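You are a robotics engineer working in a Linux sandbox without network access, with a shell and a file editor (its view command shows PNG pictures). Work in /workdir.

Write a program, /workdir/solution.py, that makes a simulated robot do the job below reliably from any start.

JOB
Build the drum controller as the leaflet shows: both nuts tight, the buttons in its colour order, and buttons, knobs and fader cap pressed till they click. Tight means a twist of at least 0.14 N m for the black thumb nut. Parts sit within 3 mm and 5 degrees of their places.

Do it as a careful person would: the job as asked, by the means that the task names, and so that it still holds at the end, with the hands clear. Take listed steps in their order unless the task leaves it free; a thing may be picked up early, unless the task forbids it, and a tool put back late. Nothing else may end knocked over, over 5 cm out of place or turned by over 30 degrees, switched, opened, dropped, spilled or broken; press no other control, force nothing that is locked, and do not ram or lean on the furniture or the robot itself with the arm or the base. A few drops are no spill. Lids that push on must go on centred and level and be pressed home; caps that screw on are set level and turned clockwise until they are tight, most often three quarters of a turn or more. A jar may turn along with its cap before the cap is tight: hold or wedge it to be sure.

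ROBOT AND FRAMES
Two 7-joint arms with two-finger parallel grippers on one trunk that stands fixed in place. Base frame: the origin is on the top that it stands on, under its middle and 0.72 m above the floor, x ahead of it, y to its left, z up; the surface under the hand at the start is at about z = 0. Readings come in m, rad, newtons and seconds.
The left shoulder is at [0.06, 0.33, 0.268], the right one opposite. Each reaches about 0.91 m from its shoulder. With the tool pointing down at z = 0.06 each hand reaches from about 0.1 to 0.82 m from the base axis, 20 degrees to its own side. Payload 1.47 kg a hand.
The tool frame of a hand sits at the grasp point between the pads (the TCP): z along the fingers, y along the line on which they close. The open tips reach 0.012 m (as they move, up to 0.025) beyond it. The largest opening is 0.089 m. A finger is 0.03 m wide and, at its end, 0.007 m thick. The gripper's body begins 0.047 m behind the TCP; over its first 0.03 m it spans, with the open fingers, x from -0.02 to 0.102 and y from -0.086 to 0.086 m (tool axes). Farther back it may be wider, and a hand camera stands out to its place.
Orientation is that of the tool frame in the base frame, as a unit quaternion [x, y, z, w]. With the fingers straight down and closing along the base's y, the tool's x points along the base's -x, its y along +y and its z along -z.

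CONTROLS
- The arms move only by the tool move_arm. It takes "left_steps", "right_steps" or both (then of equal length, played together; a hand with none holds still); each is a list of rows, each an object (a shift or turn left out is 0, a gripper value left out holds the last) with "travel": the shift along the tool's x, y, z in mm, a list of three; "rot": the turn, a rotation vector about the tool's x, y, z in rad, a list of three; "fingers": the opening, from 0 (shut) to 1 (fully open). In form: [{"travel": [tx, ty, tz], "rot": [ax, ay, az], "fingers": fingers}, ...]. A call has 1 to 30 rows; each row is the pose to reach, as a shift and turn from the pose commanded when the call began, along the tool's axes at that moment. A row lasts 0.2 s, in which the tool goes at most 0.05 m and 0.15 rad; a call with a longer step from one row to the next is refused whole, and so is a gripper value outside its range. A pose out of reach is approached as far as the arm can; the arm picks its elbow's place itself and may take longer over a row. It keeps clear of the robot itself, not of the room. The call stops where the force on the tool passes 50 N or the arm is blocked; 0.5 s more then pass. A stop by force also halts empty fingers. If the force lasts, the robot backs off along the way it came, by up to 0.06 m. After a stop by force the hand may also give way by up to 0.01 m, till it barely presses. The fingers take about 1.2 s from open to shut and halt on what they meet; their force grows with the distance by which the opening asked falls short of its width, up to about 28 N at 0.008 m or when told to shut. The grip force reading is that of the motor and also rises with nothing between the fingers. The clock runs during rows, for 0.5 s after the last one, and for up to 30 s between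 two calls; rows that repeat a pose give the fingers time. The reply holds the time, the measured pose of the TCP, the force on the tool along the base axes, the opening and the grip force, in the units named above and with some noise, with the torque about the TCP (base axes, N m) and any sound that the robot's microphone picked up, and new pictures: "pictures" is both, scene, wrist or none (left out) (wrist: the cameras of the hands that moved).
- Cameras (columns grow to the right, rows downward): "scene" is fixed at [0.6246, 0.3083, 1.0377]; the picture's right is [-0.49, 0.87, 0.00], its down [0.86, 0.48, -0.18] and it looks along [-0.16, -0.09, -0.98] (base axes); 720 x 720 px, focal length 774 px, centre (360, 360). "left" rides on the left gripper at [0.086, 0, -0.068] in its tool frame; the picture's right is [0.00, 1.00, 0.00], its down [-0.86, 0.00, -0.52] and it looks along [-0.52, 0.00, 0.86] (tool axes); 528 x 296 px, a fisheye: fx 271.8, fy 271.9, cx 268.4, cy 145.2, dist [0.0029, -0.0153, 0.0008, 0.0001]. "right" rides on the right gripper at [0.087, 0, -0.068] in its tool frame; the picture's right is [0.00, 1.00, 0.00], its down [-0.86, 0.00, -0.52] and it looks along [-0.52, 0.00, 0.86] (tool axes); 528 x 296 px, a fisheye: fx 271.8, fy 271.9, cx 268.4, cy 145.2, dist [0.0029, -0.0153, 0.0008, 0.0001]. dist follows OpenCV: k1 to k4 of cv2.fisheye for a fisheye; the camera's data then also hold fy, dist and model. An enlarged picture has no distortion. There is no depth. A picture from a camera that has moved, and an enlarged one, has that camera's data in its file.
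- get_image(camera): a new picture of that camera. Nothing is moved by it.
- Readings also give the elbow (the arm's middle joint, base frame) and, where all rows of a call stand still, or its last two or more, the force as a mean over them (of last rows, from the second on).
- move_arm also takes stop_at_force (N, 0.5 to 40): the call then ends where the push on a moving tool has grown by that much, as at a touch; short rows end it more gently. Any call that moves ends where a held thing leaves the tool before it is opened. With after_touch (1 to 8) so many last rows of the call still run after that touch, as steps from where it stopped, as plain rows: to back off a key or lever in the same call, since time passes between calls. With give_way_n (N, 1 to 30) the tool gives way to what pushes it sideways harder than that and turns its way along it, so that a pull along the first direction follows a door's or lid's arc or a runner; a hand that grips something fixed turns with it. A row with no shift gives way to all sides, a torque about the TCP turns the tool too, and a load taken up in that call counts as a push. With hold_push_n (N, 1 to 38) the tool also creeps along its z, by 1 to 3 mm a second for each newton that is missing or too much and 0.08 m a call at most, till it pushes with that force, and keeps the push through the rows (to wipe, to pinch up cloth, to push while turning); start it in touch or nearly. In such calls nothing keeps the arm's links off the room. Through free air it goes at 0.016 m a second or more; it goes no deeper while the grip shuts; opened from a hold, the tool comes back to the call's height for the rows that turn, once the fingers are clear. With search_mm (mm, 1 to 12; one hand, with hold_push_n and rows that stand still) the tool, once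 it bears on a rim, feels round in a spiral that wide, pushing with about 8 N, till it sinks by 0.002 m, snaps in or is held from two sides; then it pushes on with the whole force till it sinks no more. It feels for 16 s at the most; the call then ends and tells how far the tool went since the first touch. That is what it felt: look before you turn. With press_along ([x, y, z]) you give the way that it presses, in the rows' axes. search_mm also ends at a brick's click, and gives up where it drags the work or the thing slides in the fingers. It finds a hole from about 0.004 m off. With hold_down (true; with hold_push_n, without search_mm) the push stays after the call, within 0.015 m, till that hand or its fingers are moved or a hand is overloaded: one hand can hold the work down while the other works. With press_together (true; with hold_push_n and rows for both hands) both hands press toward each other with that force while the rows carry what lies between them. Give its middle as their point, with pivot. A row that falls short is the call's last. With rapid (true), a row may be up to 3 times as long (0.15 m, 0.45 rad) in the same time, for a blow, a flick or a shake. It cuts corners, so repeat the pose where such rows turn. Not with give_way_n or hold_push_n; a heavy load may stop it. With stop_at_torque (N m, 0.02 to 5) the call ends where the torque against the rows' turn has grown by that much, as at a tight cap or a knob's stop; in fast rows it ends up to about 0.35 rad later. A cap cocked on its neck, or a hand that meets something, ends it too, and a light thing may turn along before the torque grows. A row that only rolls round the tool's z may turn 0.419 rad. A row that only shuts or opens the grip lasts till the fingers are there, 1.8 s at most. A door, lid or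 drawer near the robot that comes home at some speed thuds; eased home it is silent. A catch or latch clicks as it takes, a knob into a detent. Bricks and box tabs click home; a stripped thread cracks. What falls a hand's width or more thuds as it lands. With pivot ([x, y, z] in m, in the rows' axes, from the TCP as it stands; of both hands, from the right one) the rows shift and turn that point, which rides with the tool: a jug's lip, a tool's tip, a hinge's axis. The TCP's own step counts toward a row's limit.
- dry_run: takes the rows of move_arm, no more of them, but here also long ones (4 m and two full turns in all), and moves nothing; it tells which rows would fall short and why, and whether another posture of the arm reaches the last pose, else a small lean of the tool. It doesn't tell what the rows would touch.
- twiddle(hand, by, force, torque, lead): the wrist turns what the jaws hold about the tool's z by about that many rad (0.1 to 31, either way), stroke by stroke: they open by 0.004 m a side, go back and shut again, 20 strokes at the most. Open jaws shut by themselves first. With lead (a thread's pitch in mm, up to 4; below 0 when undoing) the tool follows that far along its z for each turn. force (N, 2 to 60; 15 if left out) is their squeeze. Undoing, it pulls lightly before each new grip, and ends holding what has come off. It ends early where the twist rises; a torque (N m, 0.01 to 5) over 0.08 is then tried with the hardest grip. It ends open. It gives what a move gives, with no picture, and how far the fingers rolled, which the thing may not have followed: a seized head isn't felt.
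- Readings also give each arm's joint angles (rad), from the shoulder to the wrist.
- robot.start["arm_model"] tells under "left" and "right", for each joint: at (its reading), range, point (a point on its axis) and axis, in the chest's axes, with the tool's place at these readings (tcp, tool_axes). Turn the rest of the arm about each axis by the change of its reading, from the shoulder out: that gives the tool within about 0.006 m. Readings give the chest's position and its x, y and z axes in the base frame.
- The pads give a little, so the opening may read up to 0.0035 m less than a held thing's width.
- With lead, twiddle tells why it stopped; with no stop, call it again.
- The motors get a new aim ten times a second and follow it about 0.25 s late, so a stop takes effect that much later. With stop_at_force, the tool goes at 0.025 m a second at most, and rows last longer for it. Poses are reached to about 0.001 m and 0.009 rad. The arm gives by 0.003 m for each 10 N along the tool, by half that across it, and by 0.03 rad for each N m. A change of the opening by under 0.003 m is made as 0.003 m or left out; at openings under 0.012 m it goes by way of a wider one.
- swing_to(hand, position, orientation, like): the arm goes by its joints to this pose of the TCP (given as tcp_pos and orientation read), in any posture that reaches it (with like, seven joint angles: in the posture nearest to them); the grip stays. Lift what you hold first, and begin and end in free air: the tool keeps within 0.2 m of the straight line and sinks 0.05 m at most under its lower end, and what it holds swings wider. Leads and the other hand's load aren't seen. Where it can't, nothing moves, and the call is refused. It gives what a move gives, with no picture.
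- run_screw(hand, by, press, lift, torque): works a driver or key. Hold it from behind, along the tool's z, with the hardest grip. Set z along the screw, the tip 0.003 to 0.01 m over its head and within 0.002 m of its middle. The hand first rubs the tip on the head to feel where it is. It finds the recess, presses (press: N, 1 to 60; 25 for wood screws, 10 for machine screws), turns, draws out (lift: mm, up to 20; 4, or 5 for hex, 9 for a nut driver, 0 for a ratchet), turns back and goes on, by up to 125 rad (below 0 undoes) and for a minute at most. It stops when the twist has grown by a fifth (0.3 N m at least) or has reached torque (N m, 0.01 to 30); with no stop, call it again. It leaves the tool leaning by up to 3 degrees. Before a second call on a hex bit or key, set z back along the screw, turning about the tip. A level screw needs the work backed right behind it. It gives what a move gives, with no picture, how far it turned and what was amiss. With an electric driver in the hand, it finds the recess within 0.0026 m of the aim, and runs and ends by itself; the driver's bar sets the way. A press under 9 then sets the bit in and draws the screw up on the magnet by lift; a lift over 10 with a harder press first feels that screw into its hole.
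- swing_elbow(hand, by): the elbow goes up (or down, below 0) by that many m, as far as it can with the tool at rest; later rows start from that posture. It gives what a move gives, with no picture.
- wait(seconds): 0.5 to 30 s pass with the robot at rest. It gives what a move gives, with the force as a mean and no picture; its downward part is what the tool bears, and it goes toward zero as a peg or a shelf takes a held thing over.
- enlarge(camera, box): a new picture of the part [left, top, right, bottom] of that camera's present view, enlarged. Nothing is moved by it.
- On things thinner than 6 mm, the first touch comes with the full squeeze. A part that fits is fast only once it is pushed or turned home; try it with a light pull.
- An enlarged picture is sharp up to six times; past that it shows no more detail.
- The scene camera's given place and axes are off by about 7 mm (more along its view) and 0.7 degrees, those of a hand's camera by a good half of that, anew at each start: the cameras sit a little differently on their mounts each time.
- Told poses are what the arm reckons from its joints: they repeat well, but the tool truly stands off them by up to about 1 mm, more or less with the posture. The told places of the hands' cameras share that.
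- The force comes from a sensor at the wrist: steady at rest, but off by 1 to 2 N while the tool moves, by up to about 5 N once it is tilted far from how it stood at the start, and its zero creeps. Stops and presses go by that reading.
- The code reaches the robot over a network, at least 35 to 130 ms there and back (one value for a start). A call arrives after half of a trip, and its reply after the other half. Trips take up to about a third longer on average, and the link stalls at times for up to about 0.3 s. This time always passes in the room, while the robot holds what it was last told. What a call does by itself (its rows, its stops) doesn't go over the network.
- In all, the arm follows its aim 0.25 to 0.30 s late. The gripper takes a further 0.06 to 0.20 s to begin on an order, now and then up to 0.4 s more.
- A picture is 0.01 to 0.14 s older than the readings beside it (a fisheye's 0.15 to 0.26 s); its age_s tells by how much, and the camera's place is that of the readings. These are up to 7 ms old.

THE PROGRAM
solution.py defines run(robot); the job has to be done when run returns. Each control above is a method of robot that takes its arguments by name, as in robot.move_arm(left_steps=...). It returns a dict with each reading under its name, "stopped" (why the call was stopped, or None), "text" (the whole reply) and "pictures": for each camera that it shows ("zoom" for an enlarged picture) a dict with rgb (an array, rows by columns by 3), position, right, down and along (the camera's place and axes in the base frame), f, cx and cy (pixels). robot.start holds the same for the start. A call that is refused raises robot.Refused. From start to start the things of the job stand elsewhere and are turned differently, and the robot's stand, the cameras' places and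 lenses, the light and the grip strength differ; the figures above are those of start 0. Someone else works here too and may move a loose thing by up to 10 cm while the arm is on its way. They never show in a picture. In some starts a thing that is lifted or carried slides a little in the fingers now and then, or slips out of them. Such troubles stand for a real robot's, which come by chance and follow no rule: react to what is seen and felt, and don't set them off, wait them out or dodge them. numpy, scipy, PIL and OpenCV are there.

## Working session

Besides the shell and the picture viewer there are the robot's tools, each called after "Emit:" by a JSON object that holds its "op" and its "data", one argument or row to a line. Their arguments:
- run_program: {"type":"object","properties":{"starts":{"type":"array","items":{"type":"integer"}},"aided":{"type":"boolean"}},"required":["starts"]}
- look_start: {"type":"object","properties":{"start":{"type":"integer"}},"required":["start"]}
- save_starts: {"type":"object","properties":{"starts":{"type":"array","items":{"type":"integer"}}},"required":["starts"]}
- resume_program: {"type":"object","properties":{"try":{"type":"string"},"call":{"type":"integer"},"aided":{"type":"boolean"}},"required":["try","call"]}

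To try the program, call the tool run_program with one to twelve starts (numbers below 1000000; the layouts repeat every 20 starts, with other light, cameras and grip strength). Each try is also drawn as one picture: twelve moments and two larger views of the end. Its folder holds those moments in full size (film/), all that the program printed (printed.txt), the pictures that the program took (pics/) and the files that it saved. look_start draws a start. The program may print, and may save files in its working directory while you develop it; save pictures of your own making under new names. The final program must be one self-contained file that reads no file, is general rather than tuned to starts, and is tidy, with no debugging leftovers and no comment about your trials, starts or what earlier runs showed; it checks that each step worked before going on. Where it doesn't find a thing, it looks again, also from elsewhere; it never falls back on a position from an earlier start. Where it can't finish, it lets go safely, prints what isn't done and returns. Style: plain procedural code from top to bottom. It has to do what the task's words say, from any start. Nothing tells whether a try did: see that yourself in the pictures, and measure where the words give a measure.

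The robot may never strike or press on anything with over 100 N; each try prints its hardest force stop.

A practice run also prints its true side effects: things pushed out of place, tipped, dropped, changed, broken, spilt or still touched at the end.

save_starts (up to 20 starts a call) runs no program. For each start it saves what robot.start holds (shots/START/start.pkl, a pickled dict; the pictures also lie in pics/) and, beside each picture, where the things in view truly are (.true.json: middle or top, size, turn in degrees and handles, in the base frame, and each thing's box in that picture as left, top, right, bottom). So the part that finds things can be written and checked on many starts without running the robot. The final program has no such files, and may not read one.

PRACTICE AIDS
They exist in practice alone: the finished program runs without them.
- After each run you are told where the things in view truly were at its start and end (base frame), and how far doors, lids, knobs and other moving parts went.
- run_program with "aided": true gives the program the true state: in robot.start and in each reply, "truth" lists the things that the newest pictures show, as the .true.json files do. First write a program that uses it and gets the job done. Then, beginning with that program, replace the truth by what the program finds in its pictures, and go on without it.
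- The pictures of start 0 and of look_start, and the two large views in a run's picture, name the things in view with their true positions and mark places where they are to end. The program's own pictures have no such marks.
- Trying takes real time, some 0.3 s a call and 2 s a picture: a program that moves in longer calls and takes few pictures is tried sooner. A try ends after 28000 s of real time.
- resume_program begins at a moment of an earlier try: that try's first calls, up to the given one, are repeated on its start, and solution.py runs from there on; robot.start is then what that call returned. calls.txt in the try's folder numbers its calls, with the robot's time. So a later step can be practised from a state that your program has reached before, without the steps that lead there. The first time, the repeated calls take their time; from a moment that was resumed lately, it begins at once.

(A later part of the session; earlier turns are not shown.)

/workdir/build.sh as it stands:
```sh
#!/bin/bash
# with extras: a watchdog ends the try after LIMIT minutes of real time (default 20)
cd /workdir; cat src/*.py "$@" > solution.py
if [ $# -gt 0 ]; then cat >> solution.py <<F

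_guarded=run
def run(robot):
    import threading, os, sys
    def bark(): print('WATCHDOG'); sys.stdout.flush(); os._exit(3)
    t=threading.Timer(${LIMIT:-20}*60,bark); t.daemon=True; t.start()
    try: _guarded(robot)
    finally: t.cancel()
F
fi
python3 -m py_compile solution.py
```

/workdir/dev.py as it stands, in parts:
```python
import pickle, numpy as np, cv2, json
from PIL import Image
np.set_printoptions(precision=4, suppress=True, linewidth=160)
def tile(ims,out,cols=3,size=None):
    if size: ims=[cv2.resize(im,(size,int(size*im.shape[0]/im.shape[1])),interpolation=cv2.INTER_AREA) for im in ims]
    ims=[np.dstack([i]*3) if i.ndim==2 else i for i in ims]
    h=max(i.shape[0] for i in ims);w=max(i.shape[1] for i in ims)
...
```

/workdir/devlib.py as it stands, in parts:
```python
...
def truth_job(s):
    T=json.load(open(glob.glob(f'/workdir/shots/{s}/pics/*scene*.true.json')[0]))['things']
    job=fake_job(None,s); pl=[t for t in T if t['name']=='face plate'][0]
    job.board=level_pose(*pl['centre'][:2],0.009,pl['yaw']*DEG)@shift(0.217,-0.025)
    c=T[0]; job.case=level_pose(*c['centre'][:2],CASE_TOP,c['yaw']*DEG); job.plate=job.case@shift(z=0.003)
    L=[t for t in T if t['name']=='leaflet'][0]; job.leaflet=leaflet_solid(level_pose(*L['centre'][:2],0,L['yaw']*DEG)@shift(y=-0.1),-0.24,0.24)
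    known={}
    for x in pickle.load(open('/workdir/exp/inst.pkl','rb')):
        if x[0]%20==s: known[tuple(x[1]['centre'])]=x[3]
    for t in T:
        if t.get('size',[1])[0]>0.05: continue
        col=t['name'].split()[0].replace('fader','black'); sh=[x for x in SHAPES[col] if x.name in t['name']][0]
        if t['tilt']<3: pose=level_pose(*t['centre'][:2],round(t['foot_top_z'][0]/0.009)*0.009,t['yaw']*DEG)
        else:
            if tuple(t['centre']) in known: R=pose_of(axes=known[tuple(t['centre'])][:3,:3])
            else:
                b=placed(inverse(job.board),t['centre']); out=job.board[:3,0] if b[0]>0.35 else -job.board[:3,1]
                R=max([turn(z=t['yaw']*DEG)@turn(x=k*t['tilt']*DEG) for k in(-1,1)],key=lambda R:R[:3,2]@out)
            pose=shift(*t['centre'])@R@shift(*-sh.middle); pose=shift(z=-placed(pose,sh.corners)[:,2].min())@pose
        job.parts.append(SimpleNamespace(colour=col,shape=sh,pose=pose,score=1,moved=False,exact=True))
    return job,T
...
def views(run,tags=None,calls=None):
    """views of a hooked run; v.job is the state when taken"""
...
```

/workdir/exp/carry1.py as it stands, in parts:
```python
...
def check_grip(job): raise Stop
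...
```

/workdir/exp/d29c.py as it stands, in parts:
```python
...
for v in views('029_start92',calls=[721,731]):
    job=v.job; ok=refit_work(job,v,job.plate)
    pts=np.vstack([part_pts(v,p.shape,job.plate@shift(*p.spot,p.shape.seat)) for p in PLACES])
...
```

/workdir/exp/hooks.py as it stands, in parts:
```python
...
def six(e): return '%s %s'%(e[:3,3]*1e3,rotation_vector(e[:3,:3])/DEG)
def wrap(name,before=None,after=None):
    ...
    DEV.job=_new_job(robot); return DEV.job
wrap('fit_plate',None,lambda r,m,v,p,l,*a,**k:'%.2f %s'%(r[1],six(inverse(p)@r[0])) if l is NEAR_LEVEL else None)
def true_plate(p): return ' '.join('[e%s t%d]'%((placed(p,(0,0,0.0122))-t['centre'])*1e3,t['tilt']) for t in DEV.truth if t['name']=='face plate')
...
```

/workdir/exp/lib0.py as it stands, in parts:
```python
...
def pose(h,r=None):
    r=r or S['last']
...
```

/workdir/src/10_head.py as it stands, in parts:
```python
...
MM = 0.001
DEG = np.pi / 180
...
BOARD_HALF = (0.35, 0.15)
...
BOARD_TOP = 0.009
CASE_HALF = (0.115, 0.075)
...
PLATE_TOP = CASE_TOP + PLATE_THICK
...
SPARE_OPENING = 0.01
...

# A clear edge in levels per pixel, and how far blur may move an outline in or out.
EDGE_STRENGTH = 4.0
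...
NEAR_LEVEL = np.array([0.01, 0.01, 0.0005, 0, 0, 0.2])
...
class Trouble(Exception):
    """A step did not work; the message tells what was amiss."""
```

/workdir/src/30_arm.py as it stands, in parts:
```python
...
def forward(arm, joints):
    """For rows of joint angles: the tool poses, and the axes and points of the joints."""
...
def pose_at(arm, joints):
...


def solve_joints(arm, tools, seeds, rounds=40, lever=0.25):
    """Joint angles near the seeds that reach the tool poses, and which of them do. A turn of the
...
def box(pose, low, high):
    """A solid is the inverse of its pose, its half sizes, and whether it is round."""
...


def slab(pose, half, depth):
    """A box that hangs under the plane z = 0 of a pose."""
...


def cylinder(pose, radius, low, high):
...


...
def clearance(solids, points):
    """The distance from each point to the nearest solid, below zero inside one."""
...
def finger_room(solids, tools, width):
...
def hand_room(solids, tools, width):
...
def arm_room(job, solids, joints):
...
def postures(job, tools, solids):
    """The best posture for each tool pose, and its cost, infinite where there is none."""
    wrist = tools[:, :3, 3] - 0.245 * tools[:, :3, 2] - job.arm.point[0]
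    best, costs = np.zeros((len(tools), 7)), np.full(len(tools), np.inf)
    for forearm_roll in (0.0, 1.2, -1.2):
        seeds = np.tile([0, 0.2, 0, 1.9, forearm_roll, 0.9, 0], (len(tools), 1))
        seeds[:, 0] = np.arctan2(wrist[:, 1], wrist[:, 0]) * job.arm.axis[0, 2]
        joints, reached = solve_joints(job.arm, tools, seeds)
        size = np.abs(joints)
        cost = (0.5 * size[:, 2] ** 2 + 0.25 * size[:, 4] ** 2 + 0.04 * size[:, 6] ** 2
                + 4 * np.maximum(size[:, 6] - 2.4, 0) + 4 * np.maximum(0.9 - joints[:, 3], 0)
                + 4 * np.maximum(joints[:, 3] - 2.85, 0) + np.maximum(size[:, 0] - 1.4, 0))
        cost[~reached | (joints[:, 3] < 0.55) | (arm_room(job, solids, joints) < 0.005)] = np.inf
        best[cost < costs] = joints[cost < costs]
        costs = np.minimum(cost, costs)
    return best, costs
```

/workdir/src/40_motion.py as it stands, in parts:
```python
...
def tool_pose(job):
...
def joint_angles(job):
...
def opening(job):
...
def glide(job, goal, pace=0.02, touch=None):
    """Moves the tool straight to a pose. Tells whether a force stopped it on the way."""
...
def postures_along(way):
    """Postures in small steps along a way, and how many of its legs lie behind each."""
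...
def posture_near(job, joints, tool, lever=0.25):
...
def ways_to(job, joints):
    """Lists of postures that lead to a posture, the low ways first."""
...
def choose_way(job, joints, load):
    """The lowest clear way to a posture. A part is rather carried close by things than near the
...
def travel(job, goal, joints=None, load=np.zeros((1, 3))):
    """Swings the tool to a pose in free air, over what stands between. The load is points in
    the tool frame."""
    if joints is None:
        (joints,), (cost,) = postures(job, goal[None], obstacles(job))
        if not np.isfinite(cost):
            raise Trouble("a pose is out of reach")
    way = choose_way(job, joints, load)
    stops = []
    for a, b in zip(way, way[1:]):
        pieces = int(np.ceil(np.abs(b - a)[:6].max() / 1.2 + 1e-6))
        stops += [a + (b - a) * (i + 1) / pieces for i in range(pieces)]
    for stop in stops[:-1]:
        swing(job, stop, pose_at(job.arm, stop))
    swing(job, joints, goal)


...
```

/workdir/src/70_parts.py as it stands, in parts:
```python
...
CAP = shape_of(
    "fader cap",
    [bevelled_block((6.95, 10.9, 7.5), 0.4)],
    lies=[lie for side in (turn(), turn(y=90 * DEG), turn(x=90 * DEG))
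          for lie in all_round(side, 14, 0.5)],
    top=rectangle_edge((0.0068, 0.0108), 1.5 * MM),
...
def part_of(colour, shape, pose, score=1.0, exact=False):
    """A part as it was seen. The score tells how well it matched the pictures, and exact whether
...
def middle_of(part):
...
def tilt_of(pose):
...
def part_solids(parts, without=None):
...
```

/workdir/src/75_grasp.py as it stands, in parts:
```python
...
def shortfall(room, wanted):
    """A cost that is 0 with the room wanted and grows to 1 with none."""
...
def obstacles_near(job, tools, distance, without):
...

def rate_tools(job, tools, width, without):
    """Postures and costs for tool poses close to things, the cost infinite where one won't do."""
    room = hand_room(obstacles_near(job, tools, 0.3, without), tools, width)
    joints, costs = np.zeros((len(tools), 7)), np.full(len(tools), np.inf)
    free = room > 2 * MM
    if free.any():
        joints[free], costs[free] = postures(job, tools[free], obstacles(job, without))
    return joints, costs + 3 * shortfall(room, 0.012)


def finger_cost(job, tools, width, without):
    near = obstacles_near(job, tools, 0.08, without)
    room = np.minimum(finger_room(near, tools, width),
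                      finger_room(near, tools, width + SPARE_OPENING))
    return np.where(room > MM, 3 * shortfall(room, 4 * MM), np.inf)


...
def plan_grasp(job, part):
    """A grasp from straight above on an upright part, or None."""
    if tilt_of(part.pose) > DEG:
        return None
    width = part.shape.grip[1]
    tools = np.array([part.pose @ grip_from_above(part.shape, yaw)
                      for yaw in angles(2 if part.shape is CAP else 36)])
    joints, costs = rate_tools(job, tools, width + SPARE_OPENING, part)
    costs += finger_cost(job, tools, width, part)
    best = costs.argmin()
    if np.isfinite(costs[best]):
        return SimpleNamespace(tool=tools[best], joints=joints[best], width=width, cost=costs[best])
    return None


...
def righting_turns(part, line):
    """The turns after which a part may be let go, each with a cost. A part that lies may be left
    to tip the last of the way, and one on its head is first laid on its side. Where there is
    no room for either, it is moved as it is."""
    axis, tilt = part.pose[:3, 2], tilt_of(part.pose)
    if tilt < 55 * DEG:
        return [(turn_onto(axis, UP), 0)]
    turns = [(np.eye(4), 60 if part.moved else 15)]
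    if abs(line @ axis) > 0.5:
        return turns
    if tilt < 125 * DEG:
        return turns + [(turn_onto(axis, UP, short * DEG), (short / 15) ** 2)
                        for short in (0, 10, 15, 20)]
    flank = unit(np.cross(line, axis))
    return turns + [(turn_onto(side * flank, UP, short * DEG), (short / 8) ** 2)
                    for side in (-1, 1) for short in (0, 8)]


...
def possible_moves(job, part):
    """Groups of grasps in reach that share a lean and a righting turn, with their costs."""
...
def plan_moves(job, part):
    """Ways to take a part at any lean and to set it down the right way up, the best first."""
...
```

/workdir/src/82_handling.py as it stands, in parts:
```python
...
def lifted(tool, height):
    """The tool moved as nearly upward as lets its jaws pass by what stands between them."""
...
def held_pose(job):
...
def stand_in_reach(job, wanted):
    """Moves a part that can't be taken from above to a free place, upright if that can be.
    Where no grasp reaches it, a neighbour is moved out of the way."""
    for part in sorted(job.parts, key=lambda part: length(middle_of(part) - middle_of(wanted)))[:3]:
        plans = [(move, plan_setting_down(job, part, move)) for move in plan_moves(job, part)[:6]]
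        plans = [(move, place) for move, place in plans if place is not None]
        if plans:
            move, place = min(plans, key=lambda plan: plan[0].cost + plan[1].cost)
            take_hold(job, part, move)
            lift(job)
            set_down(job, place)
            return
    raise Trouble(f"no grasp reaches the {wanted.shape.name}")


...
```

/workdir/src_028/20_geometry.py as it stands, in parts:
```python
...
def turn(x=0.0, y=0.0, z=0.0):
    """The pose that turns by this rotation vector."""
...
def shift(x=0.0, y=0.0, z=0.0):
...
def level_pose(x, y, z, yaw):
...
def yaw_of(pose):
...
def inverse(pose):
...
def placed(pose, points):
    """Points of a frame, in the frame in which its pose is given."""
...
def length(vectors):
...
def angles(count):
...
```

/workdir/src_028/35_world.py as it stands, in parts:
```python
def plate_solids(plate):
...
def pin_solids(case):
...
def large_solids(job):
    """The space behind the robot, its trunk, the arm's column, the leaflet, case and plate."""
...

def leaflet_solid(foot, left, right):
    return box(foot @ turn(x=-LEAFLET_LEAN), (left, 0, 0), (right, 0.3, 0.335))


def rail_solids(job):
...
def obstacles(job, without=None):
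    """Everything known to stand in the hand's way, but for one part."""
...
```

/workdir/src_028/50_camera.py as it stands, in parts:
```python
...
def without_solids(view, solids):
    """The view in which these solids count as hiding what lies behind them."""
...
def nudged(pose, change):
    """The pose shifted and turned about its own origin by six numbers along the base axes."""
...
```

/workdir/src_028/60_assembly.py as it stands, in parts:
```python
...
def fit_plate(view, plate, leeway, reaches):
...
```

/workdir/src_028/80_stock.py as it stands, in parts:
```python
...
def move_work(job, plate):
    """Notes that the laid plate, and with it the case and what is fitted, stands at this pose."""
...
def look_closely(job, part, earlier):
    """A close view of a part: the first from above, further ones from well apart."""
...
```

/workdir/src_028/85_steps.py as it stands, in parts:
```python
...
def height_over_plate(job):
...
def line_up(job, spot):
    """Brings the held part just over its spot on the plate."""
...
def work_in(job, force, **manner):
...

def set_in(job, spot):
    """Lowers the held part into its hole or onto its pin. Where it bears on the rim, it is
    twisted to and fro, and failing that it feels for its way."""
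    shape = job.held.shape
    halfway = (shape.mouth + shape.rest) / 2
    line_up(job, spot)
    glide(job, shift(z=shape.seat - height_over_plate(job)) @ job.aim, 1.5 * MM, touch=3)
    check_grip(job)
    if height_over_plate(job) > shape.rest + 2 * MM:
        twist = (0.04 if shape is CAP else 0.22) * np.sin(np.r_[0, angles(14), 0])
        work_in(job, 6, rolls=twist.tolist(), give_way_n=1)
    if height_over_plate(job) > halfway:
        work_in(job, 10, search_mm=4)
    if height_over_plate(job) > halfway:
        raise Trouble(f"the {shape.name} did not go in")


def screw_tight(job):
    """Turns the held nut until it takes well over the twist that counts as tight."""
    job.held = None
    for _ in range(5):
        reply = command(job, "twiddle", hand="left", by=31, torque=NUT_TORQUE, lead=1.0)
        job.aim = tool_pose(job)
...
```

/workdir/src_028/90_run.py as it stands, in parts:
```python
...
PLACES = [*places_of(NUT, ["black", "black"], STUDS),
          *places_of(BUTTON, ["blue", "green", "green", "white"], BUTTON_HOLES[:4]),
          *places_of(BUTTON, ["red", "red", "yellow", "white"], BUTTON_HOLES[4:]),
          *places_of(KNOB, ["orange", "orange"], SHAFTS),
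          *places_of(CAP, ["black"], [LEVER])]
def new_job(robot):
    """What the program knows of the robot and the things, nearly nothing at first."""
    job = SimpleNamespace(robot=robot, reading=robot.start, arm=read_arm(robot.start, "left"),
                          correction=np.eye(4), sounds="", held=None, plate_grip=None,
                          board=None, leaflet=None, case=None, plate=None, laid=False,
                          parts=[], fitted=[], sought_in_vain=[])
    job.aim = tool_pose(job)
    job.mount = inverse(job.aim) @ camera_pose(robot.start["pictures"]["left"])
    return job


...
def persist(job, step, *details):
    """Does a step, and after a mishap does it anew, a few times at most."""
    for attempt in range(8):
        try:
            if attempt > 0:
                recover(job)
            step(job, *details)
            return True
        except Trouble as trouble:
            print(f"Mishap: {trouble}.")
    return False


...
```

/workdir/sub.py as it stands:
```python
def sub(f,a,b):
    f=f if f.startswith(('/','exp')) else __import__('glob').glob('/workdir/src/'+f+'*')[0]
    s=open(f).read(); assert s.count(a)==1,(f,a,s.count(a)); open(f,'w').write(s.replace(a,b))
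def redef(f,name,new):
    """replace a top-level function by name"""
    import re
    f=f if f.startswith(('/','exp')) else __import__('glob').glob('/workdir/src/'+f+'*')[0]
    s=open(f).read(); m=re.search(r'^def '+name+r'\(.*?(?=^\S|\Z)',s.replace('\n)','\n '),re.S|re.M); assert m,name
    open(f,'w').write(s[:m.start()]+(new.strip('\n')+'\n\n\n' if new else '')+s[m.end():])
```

```bash
cd /workdir && cp -r src src_029 && python3 - <<'E'
from sub import *
redef('80','refit_work','''
def fit_work(job, view, guess, reaches):
    """Fits the laid plate from a guess, leaving out what the parts on it cover."""
    move_work(job, level_pose(*guess[:2, 3], PLATE_TOP, yaw_of(guess)))
    held = [] if job.held is None else [part_of(job.held.colour, job.held.shape, held_pose(job))]
    view = without_solids(view, part_solids(job.fitted + held) + pin_solids(job.case))
    return fit_plate(view, job.plate, NEAR_LEVEL, reaches)


def refit_work(job, view, guess):
    """Corrects the pose of the laid plate from a view. Tells whether it showed near the guess."""
    before = job.plate
    rough = [fit_work(job, view, guess, reaches)[0]
             for reaches in ((3,), (7, 6, 5, 4, 3), (15, 12, 9, 6, 4, 3))]
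    plate, share = max((fit_work(job, view, pose, (3, 2, 2, 1, 0.7)) for pose in rough),
                       key=lambda fit: fit[1])
    move_work(job, plate if share > 0.65 else before)
    return share > 0.65
''')
redef('85','set_in','''
def set_in(job, spot):
    """Lowers the held part into its hole or onto its pin. Where it bears on the rim, it is
    twisted to and fro for as long as it sinks, and failing that it feels for its way, which
    may draw the case along."""
    shape = job.held.shape
    halfway = (shape.mouth + shape.rest) / 2
    twist = (0.04 if shape is CAP else 0.22) * np.sin(np.r_[0, angles(14), 0])
    line_up(job, spot)
    glide(job, shift(z=shape.seat - height_over_plate(job)) @ job.aim, 1.5 * MM, touch=3)
    check_grip(job)
    last_height = np.inf
    while shape.rest + 2 * MM < height_over_plate(job) < last_height - 0.4 * MM:
        last_height = height_over_plate(job)
        work_in(job, 6, rolls=twist.tolist(), give_way_n=1)
    if height_over_plate(job) > halfway:
        work_in(job, 10, search_mm=4)
        drawn = held_pose(job)[:3, 3] - placed(job.plate, (*spot, 0))
        move_work(job, shift(*drawn[:2]) @ job.plate)
    if height_over_plate(job) > halfway:
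        raise Trouble(f"the {shape.name} did not go in")
''')
redef('75','rate_tools','''
def rate_tools(job, tools, width, without):
    """Postures and costs for tool poses close to things, the cost infinite where one won't do
    and high where the arm is cramped just above it."""
    room = hand_room(obstacles_near(job, tools, 0.3, without), tools, width)
    joints, costs = np.zeros((len(tools), 7)), np.full(len(tools), np.inf)
    free = room > 2 * MM
    if free.any():
        solids = obstacles(job, without)
        joints[free], costs[free] = postures(job, tools[free], solids)
        above, reached = solve_joints(job.arm, shift(z=0.035) @ tools[free], joints[free], 10)
        costs[free] += 20 * (~reached | (arm_room(job, solids, above) < 3 * MM))
    return joints, costs + 3 * shortfall(room, 0.012)
''')
sub('75','''    near = obstacles_near(job, tools, 0.08, without)
''','''    near = obstacles_near(job, tools, 0.08, without) + [guarded_space(job)]
''')
sub('35','''def leaflet_solid(''','''def guarded_space(job):
    """The space round the foot of the arm's column, which the robot keeps its fingers out of."""
    return cylinder(shift(*job.arm.point[0, :2]) @ shift(x=0.013), 0.073, 0, 0.075)


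def leaflet_solid(''')
sub('30','''    """The best posture for each tool pose, and its cost, infinite where there is none."""
''','''    """The best posture for each tool pose, and its cost, infinite where there is none. Postures
    like those in which the present step has failed cost more."""
''')
sub('30','''        cost[~reached |''','''        cost += 3 * sum(np.exp(-4 * length(joints - failed) ** 2) for failed in job.failed_in) ** 2
        cost[~reached |''')
sub('40','''    way = choose_way(job, joints, load)
''','''    job.posture = joints
    way = choose_way(job, joints, load)
''')
sub('90','''                          parts=[], fitted=[], sought_in_vain=[])
    job.aim = tool_pose(job)
''','''                          parts=[], fitted=[], sought_in_vain=[], failed_in=[])
    job.aim, job.posture = tool_pose(job), joint_angles(job)
''')
sub('90','''    for attempt in range(8):
''','''    job.failed_in = []
    for attempt in range(8):
''')
sub('90','''            print(f"Mishap: {trouble}.")
''','''            print(f"Mishap: {trouble}.")
            job.failed_in.append(job.posture)
''')
E
./build.sh && python3 lint.py; cat exp/carry1.py exp/carry2.py
```

```text
unused: set()
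command undefined {'refusal'}
persist undefined {'trouble'}
lines 2351 long 0
from devlib import *
import sys
# kinematic mock: records the joint path of every carry
PATHS=[]
def put(job,joints,width=None):
    T=pose_at(job.arm,joints)
    job.reading=dict(job.reading,left_tcp_pos=T[:3,3],left_orientation=Rotation.from_matrix(T[:3,:3]).as_quat(),**{'left_joint angles':joints}); job.aim=T
    if width is not None: job.reading['left_width']=width
def swing(job,joints,goal,halvings=4):
    if job.held is not None: job.path.append((joint_angles(job),joints))
    put(job,joints)
def rest(job,s=1): return 0
class Stop(Exception): pass
def check_grip(job): raise Stop
def hold(job,part,g):
    up=lifted(g.tool,0.035); put(job,posture_near(job,g.joints,up),g.width)
    job.held,job.in_tool=part,inverse(g.tool)@part.pose; job.parts=[p for p in job.parts if p is not part]; job.path=[]
def record(job,s,kind):
    P=[];W=[]
    for a,b in job.path:
        J=a+np.linspace(0,1,21)[:,None]*(b-a)
        P.append(carried(forward(job.arm,J)[0],placed(job.in_tool,job.held.shape.middle)[None])[:,0]); W.append(np.full(21,(0.8+1.5*np.abs(b-a).max())/21))
    P=np.vstack(P)
    PATHS.append(dict(s=s,kind=kind,name=job.held.shape.name,W=np.hstack(W),board=placed(inverse(job.board),P),plate=placed(inverse(job.plate),P),n=len(job.path),pp=inverse(job.board)@job.plate))
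def simulate(s):
    job,T=truth_job(s); job.laid=True
    for place in PLACES:
        for _ in range(3):
            part=min(parts_for(job,place),key=lambda p:distance_to_spot(job,p,place.spot))
            g=plan_grasp(job,part)
            if g is not None: break
            plans=[(m,plan_setting_down(job,part,m)) for m in plan_moves(job,part)[:6]]
            plans=[(m,p) for m,p in plans if p is not None]
            if not plans: print(s,'no plan',part.shape.name); return
            m,pl=min(plans,key=lambda p:p[0].cost+p[1].cost)
            hold(job,part,m)
            try: set_down(job,pl)
            except Stop: pass
            record(job,s,'right'); p=pl.tool@job.in_tool
            part.pose=level_pose(*p[:2,3],BOARD_TOP,yaw_of(p)) if tilt_of(p)<0.6 else p; part.moved=True; job.parts.append(part); job.held=None
        if g is None: print(s,'no grasp'); return
        hold(job,part,g)
        try: line_up(job,place.spot)
        except Stop: pass
        record(job,s,'fit'); part.pose=job.plate@shift(*place.spot,part.shape.seat); job.fitted.append(part); job.held=None
def report(out):
    im=np.full((2*620,1000,3),40,np.uint8)
    for k,kind in enumerate(('right','fit')):
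        Q=[p for p in PATHS if p['kind']==kind]
        W=np.hstack([p['W'] for p in Q]); B=np.vstack([p['board'] for p in Q]); L=np.vstack([p['plate'] for p in Q]); nut=np.hstack([np.full(len(p['W']),p['name']=='thumb nut') for p in Q])
        hole=length(L[:,None,:2]-BUTTON_HOLES).min(1)
        print(kind,len(Q),'time %.0f'%W.sum(),'beyond edge %.3f'%(W[B[:,1]<TABLE_EDGE].sum()/W.sum()),'over ledge %.3f'%(W[B[:,1]<-0.15].sum()/W.sum()),'within 7cm %.3f'%(W[B[:,1]<-0.12].sum()/W.sum()),'z mean %.3f'%np.average(B[:,2],weights=W),'z>.1 %.3f z>.15 %.3f'%tuple(W[B[:,2]>h].sum()/W.sum() for h in(.1,.15)),'nut near holes %.3f'%(W[nut&(hole<0.025)].sum()/W.sum()))
        uv=lambda p:(int(500+p[0]*1100),int(k*620+270-p[1]*1100))
        cv2.rectangle(im,uv((-.35,-.15)),uv((.35,.15)),(80,120,200),1); cv2.line(im,uv((-.45,TABLE_EDGE)),uv((.45,TABLE_EDGE)),(255,255,255),1)
        for p in Q:
            for a,b in zip(p['board'],p['board'][1:]):
                h=np.clip((a[2]-0.04)/0.11,0,1); cv2.line(im,uv(a),uv(b),(int(255*h),int(255*(1-h)),60),1)
    Image.fromarray(im).save('pics/'+out)
# collects the carry problems (state, goal) for layouts lo..hi
exec(open('exp/carry1.py').read().replace('from devlib import *',open('devlib.py').read()))
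import copy
CASES=[]
def travel(job,goal,joints=None,load=np.zeros((1,3))):
    j=SimpleNamespace(**{k:v for k,v in vars(job).items() if k!='robot'}); j.reading={k:v for k,v in job.reading.items() if k!='pictures'}
    CASES.append((S,'right' if sys._getframe(2).f_code.co_name=='set_down' else 'fit',copy.deepcopy(j),goal,joints,load)); job.path=[(joint_angles(job),joints)]; put(job,joints)
k=int(sys.argv[1])
for S in range(k,20,2): simulate(S)
pickle.dump(CASES,open(f'exp/cases{k}.pkl','wb'))
```

```bash
cd /workdir && cat > exp/mock1.py <<'E'
exec(open('devlib.py').read())
import sys
np.set_printoptions(precision=3,suppress=True,linewidth=200)
def put(job,joints,width=None):
    T=pose_at(job.arm,joints)
    job.reading=dict(job.reading,left_tcp_pos=T[:3,3],left_orientation=Rotation.from_matrix(T[:3,:3]).as_quat(),**{'left_joint angles':joints}); job.aim=T
    if width is not None: job.reading['left_width']=width
def swing(job,joints,goal,halvings=4):
    if finger_room([guarded_space(job)],goal[None],opening(job))[0]<-1*MM: raise Trouble('refused')
    if length((pose_at(job.arm,joints)-goal)[:3,3])>2*MM: raise Trouble('off %s'%joints)
    put(job,joints)
def glide(job,goal,pace=0,touch=None):
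    q=posture_near(job,joint_angles(job),goal); put(job,q)
    if length((job.aim-goal)[:3,3])>2*MM: print('   glide short',q)
    return False
def rest(job,s=1): return 0
def set_fingers(job,w): job.reading['left_width']=w
def check_grip(job): pass
def is_fast(job): return False
def look_in_hand(*a): pass
def hand_view(job,*a): return None
def without_solids(*a): return None
def refit_work(*a): return True
def search_parts(job): pass
def take_hold(job,part,g):
    above=lifted(g.tool,0.035); set_fingers(job,g.width+SPARE_OPENING); job.last=(part.shape.name,middle_of(part),round(tilt_of(part.pose)/DEG),round(g.cost,1))
    job.costs.append(g.cost)
    travel(job,above,posture_near(job,g.joints,above)); glide(job,g.tool); set_fingers(job,g.width)
    job.held,job.in_tool=part,inverse(g.tool)@part.pose; job.parts=[p for p in job.parts if p is not part]
def inspect(job,part):
    p=part.pose
    if tilt_of(p)<0.6: part.pose=level_pose(*p[:2,3],BOARD_TOP,yaw_of(p))
    else: part.pose=shift(z=BOARD_TOP-placed(p,part.shape.corners)[:,2].min())@p
    look_closely(job,part,[]); look_closely(job,part,[SimpleNamespace(pose=job.aim@job.mount)])
def set_in(job,spot): line_up(job,spot); glide(job,shift(z=job.held.shape.rest-height_over_plate(job))@job.aim)
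def screw_tight(job): pass
def press_home(job,part): set_fingers(job,0)
def trial(n):
    rng=np.random.default_rng(n); job,T=truth_job(n%20); job.laid=True; job.costs=[]; job.last=None
    for p in job.parts: p.pose=shift(*rng.normal(0,0.7*MM,2))@p.pose
    for p in rng.choice(job.parts,0 if n<20 else 3,replace=False):
        for _ in range(200):
            m=middle_of(p); a=rng.uniform(0,7); d=rng.uniform(0.04,0.1)*np.array([np.cos(a),np.sin(a),0])
            q=shift(*(m+d))@turn(z=rng.uniform(-3,3))@shift(*-m)@p.pose; b=placed(inverse(job.board),m+d)
            edge=(np.abs(b[:2])-BOARD_HALF).max()
            if b[1]<-0.13 or b[1]>0.14 or abs(edge)<0.02 or edge>0.05 or length((m+d-job.arm.point[0])[:2])<0.11: continue
            if clearance(large_solids(job)+rail_solids(job)+part_solids(job.parts,p),(m+d)[None])[0]<0.025: continue
            if tilt_of(q)<0.9: q=level_pose(*q[:3,3],yaw_of(q))
            p.pose=shift(z=(BOARD_TOP if edge<0 else 0)-placed(q,p.shape.corners)[:,2].min())@q; break
    t=time.time()
    for place in PLACES:
        ok=persist(job,fit_small_part,place)
        if job.failed_in: print('  ',n,'ok' if ok else 'FAILED',len(job.failed_in),place.shape.name,job.last)
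        if not ok: break
    print(n,'done' if ok else 'NOT DONE','grasps',len(job.costs),'max cost %.0f'%max(job.costs),'t %.0f'%(time.time()-t),flush=True)
if len(sys.argv)>1:
    for n in range(*map(int,sys.argv[1:4])): trial(n)
E
export OMP_NUM_THREADS=1 OPENBLAS_NUM_THREADS=1
(timeout 2400 python3 -c "exec(open('exp/mock1.py').read())" 0 80 2 > exp/mock_a.txt 2>&1 &) ; (timeout 2400 python3 -c "exec(open('exp/mock1.py').read())" 1 80 2 > exp/mock_b.txt 2>&1 &) ; sleep 200; cat exp/mock_a.txt exp/mock_b.txt
```

```text
0 done grasps 16 max cost 5 t 19
2 done grasps 19 max cost 21 t 28
4 done grasps 22 max cost 4 t 36
6 done grasps 19 max cost 2 t 29
8 done grasps 18 max cost 5 t 26
10 done grasps 20 max cost 4 t 31
1 done grasps 20 max cost 1 t 31
3 done grasps 19 max cost 1 t 29
5 done grasps 21 max cost 4 t 38
7 done grasps 18 max cost 3 t 28
9 done grasps 18 max cost 4 t 25
11 done grasps 21 max cost 5 t 34
```

```bash
cd /workdir && sed -n '47,58p;293,300p' runs/029_start105/log.txt | cut -c1-170; sleep 500; cat exp/mock_a.txt exp/mock_b.txt | grep -v "max cost [0-9] t"
```

```text
 232  343.6     inspect -> (0.93) red button [232. 106.  24.] t0 s0.89 
 232  343.6    take_stock -> 13 parts
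 232  343.6   stand_in_reach 
 232  343.6    take_hold black thumb nut [287. 269.  16.] t0 s0.84  lean 15 w22 cost 0.5 drop 0.0 right 0
 236  351.8     score in take_hold 0.77
 238  355.5    take_hold -> w 22.1
 239  355.5    * move_arm {} tcp [282.  269.1  76.4] F [0.1, 0.0, 0.4] w 0.0   stopped in row 5 (left hand): the held thing left the tool; the commanded pose is now the m
 239  357.0    !! TROUBLE in stand_in_reach : the thing slipped in the fingers
 239  357.0  recover 
 242  361.1   look_at_work 
 245  364.4    fit_plate -> 0.98 [-0.25 -0.15  0.11] [0.   0.   0.02]
 245  364.4  fit_small_part ======== black thumb nut [-99.  48.] real 438
 725 1394.5   stand_in_reach 
 725 1394.5    take_hold orange knob [402. 353.  10.] t86 s0.89  lean 10 w20 cost 4.5 drop 0.0 right 67
 729 1403.6     score in take_hold 0.90
 731 1408.1    take_hold -> w 19.5
 732 1409.7    set_down 
 735 1413.7     * swing_to {} tcp [522.3 285.3  81.7] F [-0.4, 0.2, 0.4] w 0.0   stopped (left hand): the held thing left the tool; the commanded pose is now the measured
 735 1414.3     !! TROUBLE in set_down : the arm was stopped on its way (stopped (left hand): the held thing left the tool; the commanded pose is now the measured one)
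 735 1414.3  recover 
2 done grasps 19 max cost 21 t 28
16 done grasps 23 max cost 17 t 43
18 done grasps 20 max cost 17 t 32
22 done grasps 19 max cost 21 t 29
Mishap: no clear way leads to a pose.
   24 ok 1 thumb nut ('thumb nut', array([0.197, 0.284, 0.016]), 0, np.float64(2.4))
36 done grasps 24 max cost 17 t 44
38 done grasps 19 max cost 17 t 28
42 done grasps 20 max cost 21 t 33
17 done grasps 22 max cost 10 t 43
37 done grasps 22 max cost 10 t 41
```

```bash
cd /workdir && python3 - <<'E'
from sub import *
sub('75','costs[free] += 20 * (','costs[free] += LAST_RESORT * (')
sub('75','''    if np.isfinite(costs[best]):
        return SimpleNamespace(tool=tools[best], joints=joints[best], width=width''','''    if costs[best] < LAST_RESORT:
        return SimpleNamespace(tool=tools[best], joints=joints[best], width=width''')
sub('75','''"""A grasp from straight above on an upright part, or None."""''','''"""A handy grasp from straight above on an upright part, or None."""''')
sub('10','''# A clear edge in''','''# Poses are chosen by their costs; one that costs this much is taken only for want of another.
LAST_RESORT = 20

# A clear edge in''')
E
sleep 560; cat exp/mock_a.txt exp/mock_b.txt | grep -v "max cost [0-9] t" | tail -n +4; pgrep -f mock1 | wc -l
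```

```text
22 done grasps 19 max cost 21 t 29
Mishap: no clear way leads to a pose.
   24 ok 1 thumb nut ('thumb nut', array([0.197, 0.284, 0.016]), 0, np.float64(2.4))
36 done grasps 24 max cost 17 t 44
38 done grasps 19 max cost 17 t 28
42 done grasps 20 max cost 21 t 33
Mishap: no clear way leads to a pose.
   44 ok 1 knob ('knob', array([0.598, 0.361, 0.018]), 0, np.float64(0.0))
56 done grasps 24 max cost 17 t 51
58 done grasps 19 max cost 17 t 29
62 done grasps 19 max cost 17 t 31
76 done grasps 22 max cost 17 t 40
17 done grasps 22 max cost 10 t 43
37 done grasps 22 max cost 10 t 41
Mishap: no grasp reaches the fader cap.
Mishap: no grasp reaches the fader cap.
Mishap: no grasp reaches the fader cap.
Mishap: no grasp reaches the fader cap.
Mishap: no grasp reaches the fader cap.
Mishap: no grasp reaches the fader cap.
Mishap: no grasp reaches the fader cap.
Mishap: no grasp reaches the fader cap.
   51 FAILED 8 fader cap ('knob', array([0.253, 0.128, 0.018]), 0, np.float64(0.3))
4
```

```bash
cd /workdir && cat > exp/mock2.py <<'E'
import sys; N=list(map(int,sys.argv[1:])); sys.argv=sys.argv[:1]
exec(open('exp/mock1.py').read())
_cw=choose_way
def choose_way(job,joints,load):
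    try: return _cw(job,joints,load)
    except Trouble:
        import traceback; print('  in',[f.name for f in traceback.extract_stack()[-5:-1]],'held',job.held is not None)
        S=obstacles(job); w=opening(job); print('  from',joint_angles(job),job.aim[:3,3],'to',joints,pose_at(job.arm,joints)[:3,3])
        for way in ways_to(job,joints)[-12::5]:
            J,legs=postures_along(way); T=forward(job.arm,J)[0]; k=np.linspace(0,len(J)-1,9).astype(int)
            print('   ',len(way),*[(1e3*r[k]).round().astype(int) for r in(finger_room(S,T,w),hand_room(S,T,w),arm_room(job,S,J))])
        raise
_sir=stand_in_reach
def stand_in_reach(job,w):
    try: _sir(job,w)
    except Trouble as e:
        if 'no grasp' in str(e):
            print(middle_of(w),tilt_of(w.pose)/DEG,w.pose[:3,:3],'board',placed(inverse(job.board),middle_of(w)),'plate',placed(inverse(job.plate),middle_of(w)),len(possible_moves(job,w)),len(plan_moves(job,w)),[round(1e3*clearance([s],middle_of(w)[None])[0]) for s in large_solids(job)]); raise SystemExit
        raise
for n in N: trial(n)
E
export OMP_NUM_THREADS=1; sleep 60; cat exp/mock_a.txt exp/mock_b.txt | grep -c done; (timeout 400 python3 -c "exec(open('exp/mock2.py').read())" 24 44 > exp/mock_c.txt 2>&1 &);  timeout 400 python3 -c "exec(open('exp/mock2.py').read())" 2 51; sleep 30; cat exp/mock_c.txt
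```

```text
75
2 done grasps 19 max cost 21 t 48
[0.383 0.039 0.011] 17.546386037358108 [[-0.988  0.157 -0.007]
 [-0.152 -0.941  0.301]
 [ 0.041  0.299  0.953]] board [0.166 0.159 0.002] plate [ 0.116 -0.111 -0.037] 21 0 [583, 315, 370, 383, 396, 56, 36, 265, 159, 235, 206, 174, 51, 219, 63]
  in ['fit_small_part', 'fetch', 'take_hold', 'travel'] held False
  from [-0.956 -0.422  0.253  2.042  0.103  1.51   2.412] [0.349 0.538 0.366] to [ 0.915 -0.33  -0.453  2.856  2.888 -0.599  1.038] [0.197 0.284 0.073]
    3 [261 309 319 332 339 273 144  49  21] [217 235 260 288 298 249 132  74   4] [104 112 106  93  86  96 105  74  22]
    3 [261 271 280 292 302 407 380 155  21] [217 241 264 290 310 335 310 153   4] [104 116 128 134 135 135 134 131  22]
    3 [261 397 460 306  66  64  71  63  21] [217 315 304 187  18  18  24  19   4] [104  94  62  58  89 106  76  45  22]
Mishap: no clear way leads to a pose.
   24 ok 1 thumb nut ('thumb nut', array([0.197, 0.284, 0.016]), 0, np.float64(2.4))
24 done grasps 22 max cost 2 t 62
  in ['set_in', 'line_up', 'carry', 'travel'] held True
  from [ 1.085 -0.421 -0.548  2.908  2.772 -0.631  1.255] [0.186 0.288 0.073] to [ 0.359  0.051 -0.005  2.345  0.     0.745  1.243] [0.466 0.18  0.112]
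    3 [ 39  11 122 197 215 170 117  74  22] [ -1  50  98 176 222 206 155 112  58] [ 10  46  68  88  73 108 135 135 128]
    8 [ 39 105 132 136 281 148 165 152  22] [ -1  63  38  36 110 149 190 188  58] [ 10 123  98  56   1 -18  94 135 128]
    8 [ 39 135 144 158 310 203 216 200  22] [ -1  67  39  36 154 166 244 236  58] [ 10 121 112 108   2 -24  86 135 128]
Mishap: no clear way leads to a pose.
   44 ok 1 knob ('knob', array([0.598, 0.361, 0.018]), 0, np.float64(0.0))
44 done grasps 23 max cost 4 t 59
```

```bash
cd /workdir && grep -h "take_hold .* cost [1-9][0-9]\." runs/027_*/log.txt runs/029_*/log.txt | cut -c14-140 | sort | uniq | head; grep -h "take_hold black fader" runs/*start[357]1/log.txt | cut -c1-170; cat > exp/mock3.py <<'E'
import sys; sys.argv=sys.argv[:1]
exec(open('exp/mock1.py').read())
_sir=stand_in_reach
def stand_in_reach(job,w):
    if w.shape is CAP:
        S=obstacles(job,w)
        for m in possible_moves(job,w):
            R=np.array([np.minimum(finger_room([s],m.tools,m.width),finger_room([s],m.tools,m.width+SPARE_OPENING)) for s in S]); k=R.min(0).argmax()
            print('w',m.width,'z',m.tools[0,:3,2],'n',len(m.tools),'best room %.1f'%(R.min(0)[k]*1e3),'solid',R[:,k].argmin(),'cost %.1f'%m.costs[k])
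        print(placed(inverse(job.board),inverse(job.leaflet[0])[:3,3]))
        raise SystemExit
    _sir(job,w)
trial(51)
E
OMP_NUM_THREADS=1 timeout 400 python3 -c "exec(open('exp/mock3.py').read())"
```

```text
  take_hold black thumb nut [141. 182.  10.] t89 s0.73 [black thumb nut e[ 0.1   0.02 -0.54] t90] lean 35 w22 cost 17.1 drop 0.
  take_hold black thumb nut [142. 182.  11.] t89 s0.71  lean 35 w22 cost 17.0 drop 0.0 right 0
  take_hold black thumb nut [149. 245.  11.] t88 s0.78 [black thumb nut e[ 0.17  0.38 -0.1 ] t90] lean 35 w14 cost 21.0 drop 0.
  take_hold orange knob [179. 190.   9.] t86 s0.80 [orange encoder knob e[-0.8   0.62 -0.88] t86] lean 20 w20 cost 17.1 drop 0.
  take_hold orange knob [180. 189.  10.] t86 s0.77  lean 52 w20 cost 11.4 drop 0.0 right 72
1120 2156.1    take_hold black fader cap [384.  40.  10.] t23 s0.70 [fader cap e[-0.29  2.77 -0.56] t23] lean 24 w22 cost 2.7 drop 0.0 right 24
1141 2193.2   take_hold black fader cap [311. 112.  16.] t0 s0.70 [fader cap e[-0.71  1.59 -0.5 ] t0] lean 0 w22 cost 0.2 drop 0.0 right 0
w 0.022 z [ 0.672 -0.12  -0.731] n 23 best room -5.2 solid 16 cost 5.3
w 0.022 z [ 0.606 -0.147 -0.782] n 99 best room -4.6 solid 16 cost 4.8
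w 0.022 z [ 0.536 -0.173 -0.826] n 109 best room -4.1 solid 16 cost 6.0
w 0.022 z [ 0.461 -0.198 -0.865] n 121 best room -4.3 solid 16 cost 4.0
w 0.022 z [ 0.384 -0.221 -0.897] n 128 best room -3.6 solid 16 cost 4.2
w 0.022 z [ 0.303 -0.242 -0.922] n 137 best room -2.5 solid 16 cost 5.9
w 0.022 z [ 0.22  -0.262 -0.94 ] n 143 best room -2.0 solid 16 cost 5.6
w 0.022 z [ 0.135 -0.279 -0.951] n 143 best room -1.5 solid 16 cost 5.5
w 0.022 z [ 0.049 -0.295 -0.954] n 143 best room -1.1 solid 16 cost 5.6
w 0.022 z [-0.123 -0.319 -0.94 ] n 143 best room -2.0 solid 16 cost 5.3
w 0.022 z [-0.037 -0.308 -0.951] n 143 best room -1.5 solid 16 cost 5.0
w 0.022 z [ 0.049 -0.295 -0.954] n 143 best room -1.1 solid 16 cost 4.5
w 0.022 z [ 0.135 -0.279 -0.951] n 143 best room -1.5 solid 16 cost 5.2
w 0.022 z [ 0.22  -0.262 -0.94 ] n 143 best room -2.0 solid 16 cost 5.4
w 0.022 z [ 0.303 -0.242 -0.922] n 137 best room -2.5 solid 16 cost 5.8
w 0.022 z [ 0.384 -0.221 -0.897] n 128 best room -3.6 solid 16 cost 4.0
w 0.022 z [ 0.461 -0.198 -0.865] n 121 best room -4.3 solid 16 cost 3.1
w 0.022 z [ 0.536 -0.173 -0.826] n 109 best room -4.1 solid 16 cost 5.1
w 0.022 z [ 0.606 -0.147 -0.782] n 99 best room -4.6 solid 16 cost 4.0
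w 0.022 z [ 0.672 -0.12  -0.731] n 87 best room -5.2 solid 16 cost 3.4
w 0.022 z [ 0.732 -0.092 -0.675] n 79 best room -5.7 solid 16 cost 23.4
[0.053 0.465 0.038]
```

```bash
cd /workdir && pkill -f mock1; python3 - <<'E'
from sub import *
sub('10','LAST_RESORT = 20','LAST_RESORT = 30')
sub('75','''        above, reached = solve_joints(job.arm, shift(z=0.035) @ tools[free], joints[free], 10)
        costs[free] += LAST_RESORT * (~reached | (arm_room(job, solids, above) < 3 * MM))
''','''        higher = shift(z=0.035) @ tools[free]
        above, roomy = solve_joints(job.arm, higher, joints[free], 10)
        roomy &= (arm_room(job, solids, above) > 3 * MM) & (hand_room(solids, higher, width) > 0.015)
        costs[free] += LAST_RESORT * ~roomy
''')
sub('75','''        roomy &= (arm_room(job, solids, above) > 3 * MM) & (hand_room(solids, higher, width) > 0.015)
''','''        roomy &= arm_room(job, solids, above) > 3 * MM
        roomy &= hand_room(robot_solids(job), higher, width) > 0.015
''')
sub('75','(np.eye(4), 60 if part.moved else 15)','(np.eye(4), 2 * LAST_RESORT if part.moved else LAST_RESORT / 2)')
redef('35','large_solids','''
def robot_solids(job):
    """The space behind the robot, its trunk and the arm's column."""
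    column = shift(*job.arm.point[0, :2])
    return [box(np.eye(4), (-2, -2, 0), (-0.2, 2, 2)),
            cylinder(np.eye(4), 0.07, 0, 1),
            cylinder(column, 0.065, 0, 0.02),
            cylinder(column, 0.052, 0, 0.16),
            cylinder(column, 0.068, 0.16, 0.34)]


def large_solids(job):
    """The robot, the leaflet, the case and the plate."""
    solids = robot_solids(job)
    if job.leaflet is not None:
        solids.append(job.leaflet)
    if job.case is not None:
        solids += [slab(job.case, CASE_HALF, 0.04)] + pin_solids(job.case)
    if job.plate is not None:
        solids += plate_solids(job.plate)
    return solids
''')
sub('82','''    raise Trouble(f"no grasp reaches''','''    wanted.exact = False
    raise Trouble(f"no grasp reaches''')
E
sed -i "s/out=job.board\[:3,0\] if b\[0\]>0.35 else -job.board\[:3,1\]/out=job.board[:3,0] if b[0]>0.35 else np.sign(b[1])*job.board[:3,1]/" devlib.py
./build.sh; python3 lint.py; export OMP_NUM_THREADS=1 OPENBLAS_NUM_THREADS=1
(timeout 2400 python3 -c "exec(open('exp/mock1.py').read())" 0 70 2 > exp/mock_a.txt 2>&1 &) ; (timeout 2400 python3 -c "exec(open('exp/mock1.py').read())" 1 70 2 > exp/mock_b.txt 2>&1 &) ; sleep 570; cat exp/mock_a.txt exp/mock_b.txt | grep -v "max cost [0-9] t"
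```

```text
unused: set()
command undefined {'refusal'}
persist undefined {'trouble'}
lines 2363 long 0
2 done grasps 19 max cost 21 t 30
16 done grasps 23 max cost 17 t 41
18 done grasps 20 max cost 17 t 31
22 done grasps 19 max cost 21 t 29
17 done grasps 22 max cost 10 t 40
```

```bash
cd /workdir && sleep 570; cat exp/mock_a.txt exp/mock_b.txt | grep -v "max cost [0-9]* t"; cat exp/mock_a.txt exp/mock_b.txt | grep -c done
```

```text
Mishap: no grasp reaches the fader cap.
Mishap: no black fader cap was found.
Mishap: no black fader cap was found.
Mishap: no black fader cap was found.
Mishap: no black fader cap was found.
Mishap: no black fader cap was found.
Mishap: no black fader cap was found.
Mishap: no black fader cap was found.
   51 FAILED 8 fader cap ('knob', array([0.253, 0.128, 0.018]), 0, np.float64(0.3))
68
```

```bash
cd /workdir && pkill -f mock1; cat > exp/d29e.py <<'E'
from devlib import *
np.set_printoptions(precision=3,suppress=True,linewidth=200)
rng=np.random.default_rng(0)
j,T=truth_job(11); print([t for t in T if 'cap' in t['name']]); print([p.pose[:3] for p in j.parts if p.shape is CAP])
for run in ('024_start71','029_start101'):
    v=[v for v in views(run,tags=['line_up']) if any(p.shape is CAP and p.exact for p in v.job.parts)][-1]; job=v.job
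    part=[p for p in job.parts if p.shape is CAP][0]; p0=part.pose; print(run,p0[:3],placed(inverse(job.board),middle_of(part)))
    for k in range(8):
        part.pose=nudged(p0,rng.normal(size=6)*[.7e-3,.7e-3,.7e-3,.05,.05,.05]*(k>0))
        print('  t%.0f z%.1f'%(tilt_of(part.pose)/DEG,middle_of(part)[2]*1e3),[(m.width,round(float(m.cost),1)) for m in plan_moves(job,part)][:3],Counter(m.width for m in possible_moves(job,part)))
E
OMP_NUM_THREADS=1 timeout 500 python3 -c "exec(open('exp/d29e.py').read())"
```

```text
[{'name': 'fader cap', 'centre': [0.384, 0.038, 0.011], 'size': [0.014, 0.022, 0.015], 'yaw': -2.0, 'tilt': 24, 'foot_top_z': [0.0, 0.023], 'box': [459, 238, 470, 256]}]
[array([[-0.988,  0.157, -0.007,  0.384],
       [-0.152, -0.941,  0.301,  0.036],
       [ 0.041,  0.299,  0.953,  0.003]])]
024_start71 [[ 1.     0.029  0.003  0.383]
 [-0.025  0.913 -0.406  0.04 ]
 [-0.015  0.406  0.914  0.004]] [0.166 0.161 0.002]
  t24 z11.0 [(0.014, 2.7), (0.022, 3.1), (0.022, 3.1)] Counter({0.022: 12, 0.014: 3})
  t20 z10.7 [(0.022, 1.4), (0.022, 1.5), (0.022, 1.5)] Counter({0.022: 16, 0.014: 3})
  t22 z10.2 [(0.022, 2.4), (0.022, 2.4), (0.022, 2.5)] Counter({0.022: 14, 0.014: 4})
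  t28 z10.7 [(0.014, 3.1), (0.014, 3.4), (0.014, 4.1)] Counter({0.014: 3, 0.022: 2})
  t21 z10.6 [(0.022, 1.7), (0.022, 1.8), (0.022, 1.8)] Counter({0.022: 15, 0.014: 3})
  t26 z10.8 [(0.014, 3.0), (0.014, 3.4), (0.014, 3.8)] Counter({0.022: 6, 0.014: 3})
  t28 z11.3 [(0.014, 3.3), (0.014, 3.6), (0.014, 4.0)] Counter({0.014: 5, 0.022: 2})
  t24 z11.2 [(0.022, 2.0), (0.022, 2.0), (0.022, 2.1)] Counter({0.022: 12, 0.014: 1})
029_start101 [[-0.819 -0.574  0.005  0.334]
 [ 0.543 -0.778 -0.316  0.029]
 [ 0.185 -0.256  0.949  0.004]] [0.175 0.162 0.003]
  t18 z11.5 [(0.022, 0.9), (0.022, 0.9), (0.014, 0.9)] Counter({0.022: 29, 0.014: 27})
  t21 z11.7 [(0.014, 0.9), (0.014, 1.0), (0.022, 1.0)] Counter({0.014: 29, 0.022: 28})
  t17 z12.8 [(0.022, 0.6), (0.022, 0.7), (0.022, 0.7)] Counter({0.022: 29, 0.014: 28})
  t12 z12.2 [(0.022, 0.8), (0.022, 0.8), (0.022, 0.9)] Counter({0.022: 32, 0.014: 29})
  t15 z13.0 [(0.022, 0.6), (0.022, 0.7), (0.022, 0.7)] Counter({0.022: 33, 0.014: 29})
  t17 z11.7 [(0.022, 0.8), (0.022, 0.8), (0.022, 1.0)] Counter({0.022: 31, 0.014: 29})
  t22 z11.8 [(0.014, 1.0), (0.022, 1.0), (0.014, 1.1)] Counter({0.022: 28, 0.014: 27})
  t16 z11.3 [(0.022, 0.9), (0.022, 0.9), (0.022, 0.9)] Counter({0.022: 31, 0.014: 27})
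```

```bash
cd /workdir && python3 - <<'E'
from sub import *
sub('exp/hooks.py',"""wrap('fit_plate',None,lambda r,m,v,p,l,*a,**k:'%.2f %s'%(r[1],six(inverse(p)@r[0])) if l is NEAR_LEVEL else None)""",
"""wrap('fit_work',None,lambda r,m,*a:DEV.shares.append(r[1]))
def _reset(j,*a): DEV.shares=[]; return [j.plate]
wrap('refit_work',_reset,lambda r,m,j,*a:'%s %s'%(np.array(DEV.shares[3:]),six(inverse(m[0])@j.plate)))""")
E
LIMIT=90 ./build.sh exp/hooks.py && echo ok
```

```text
ok
```

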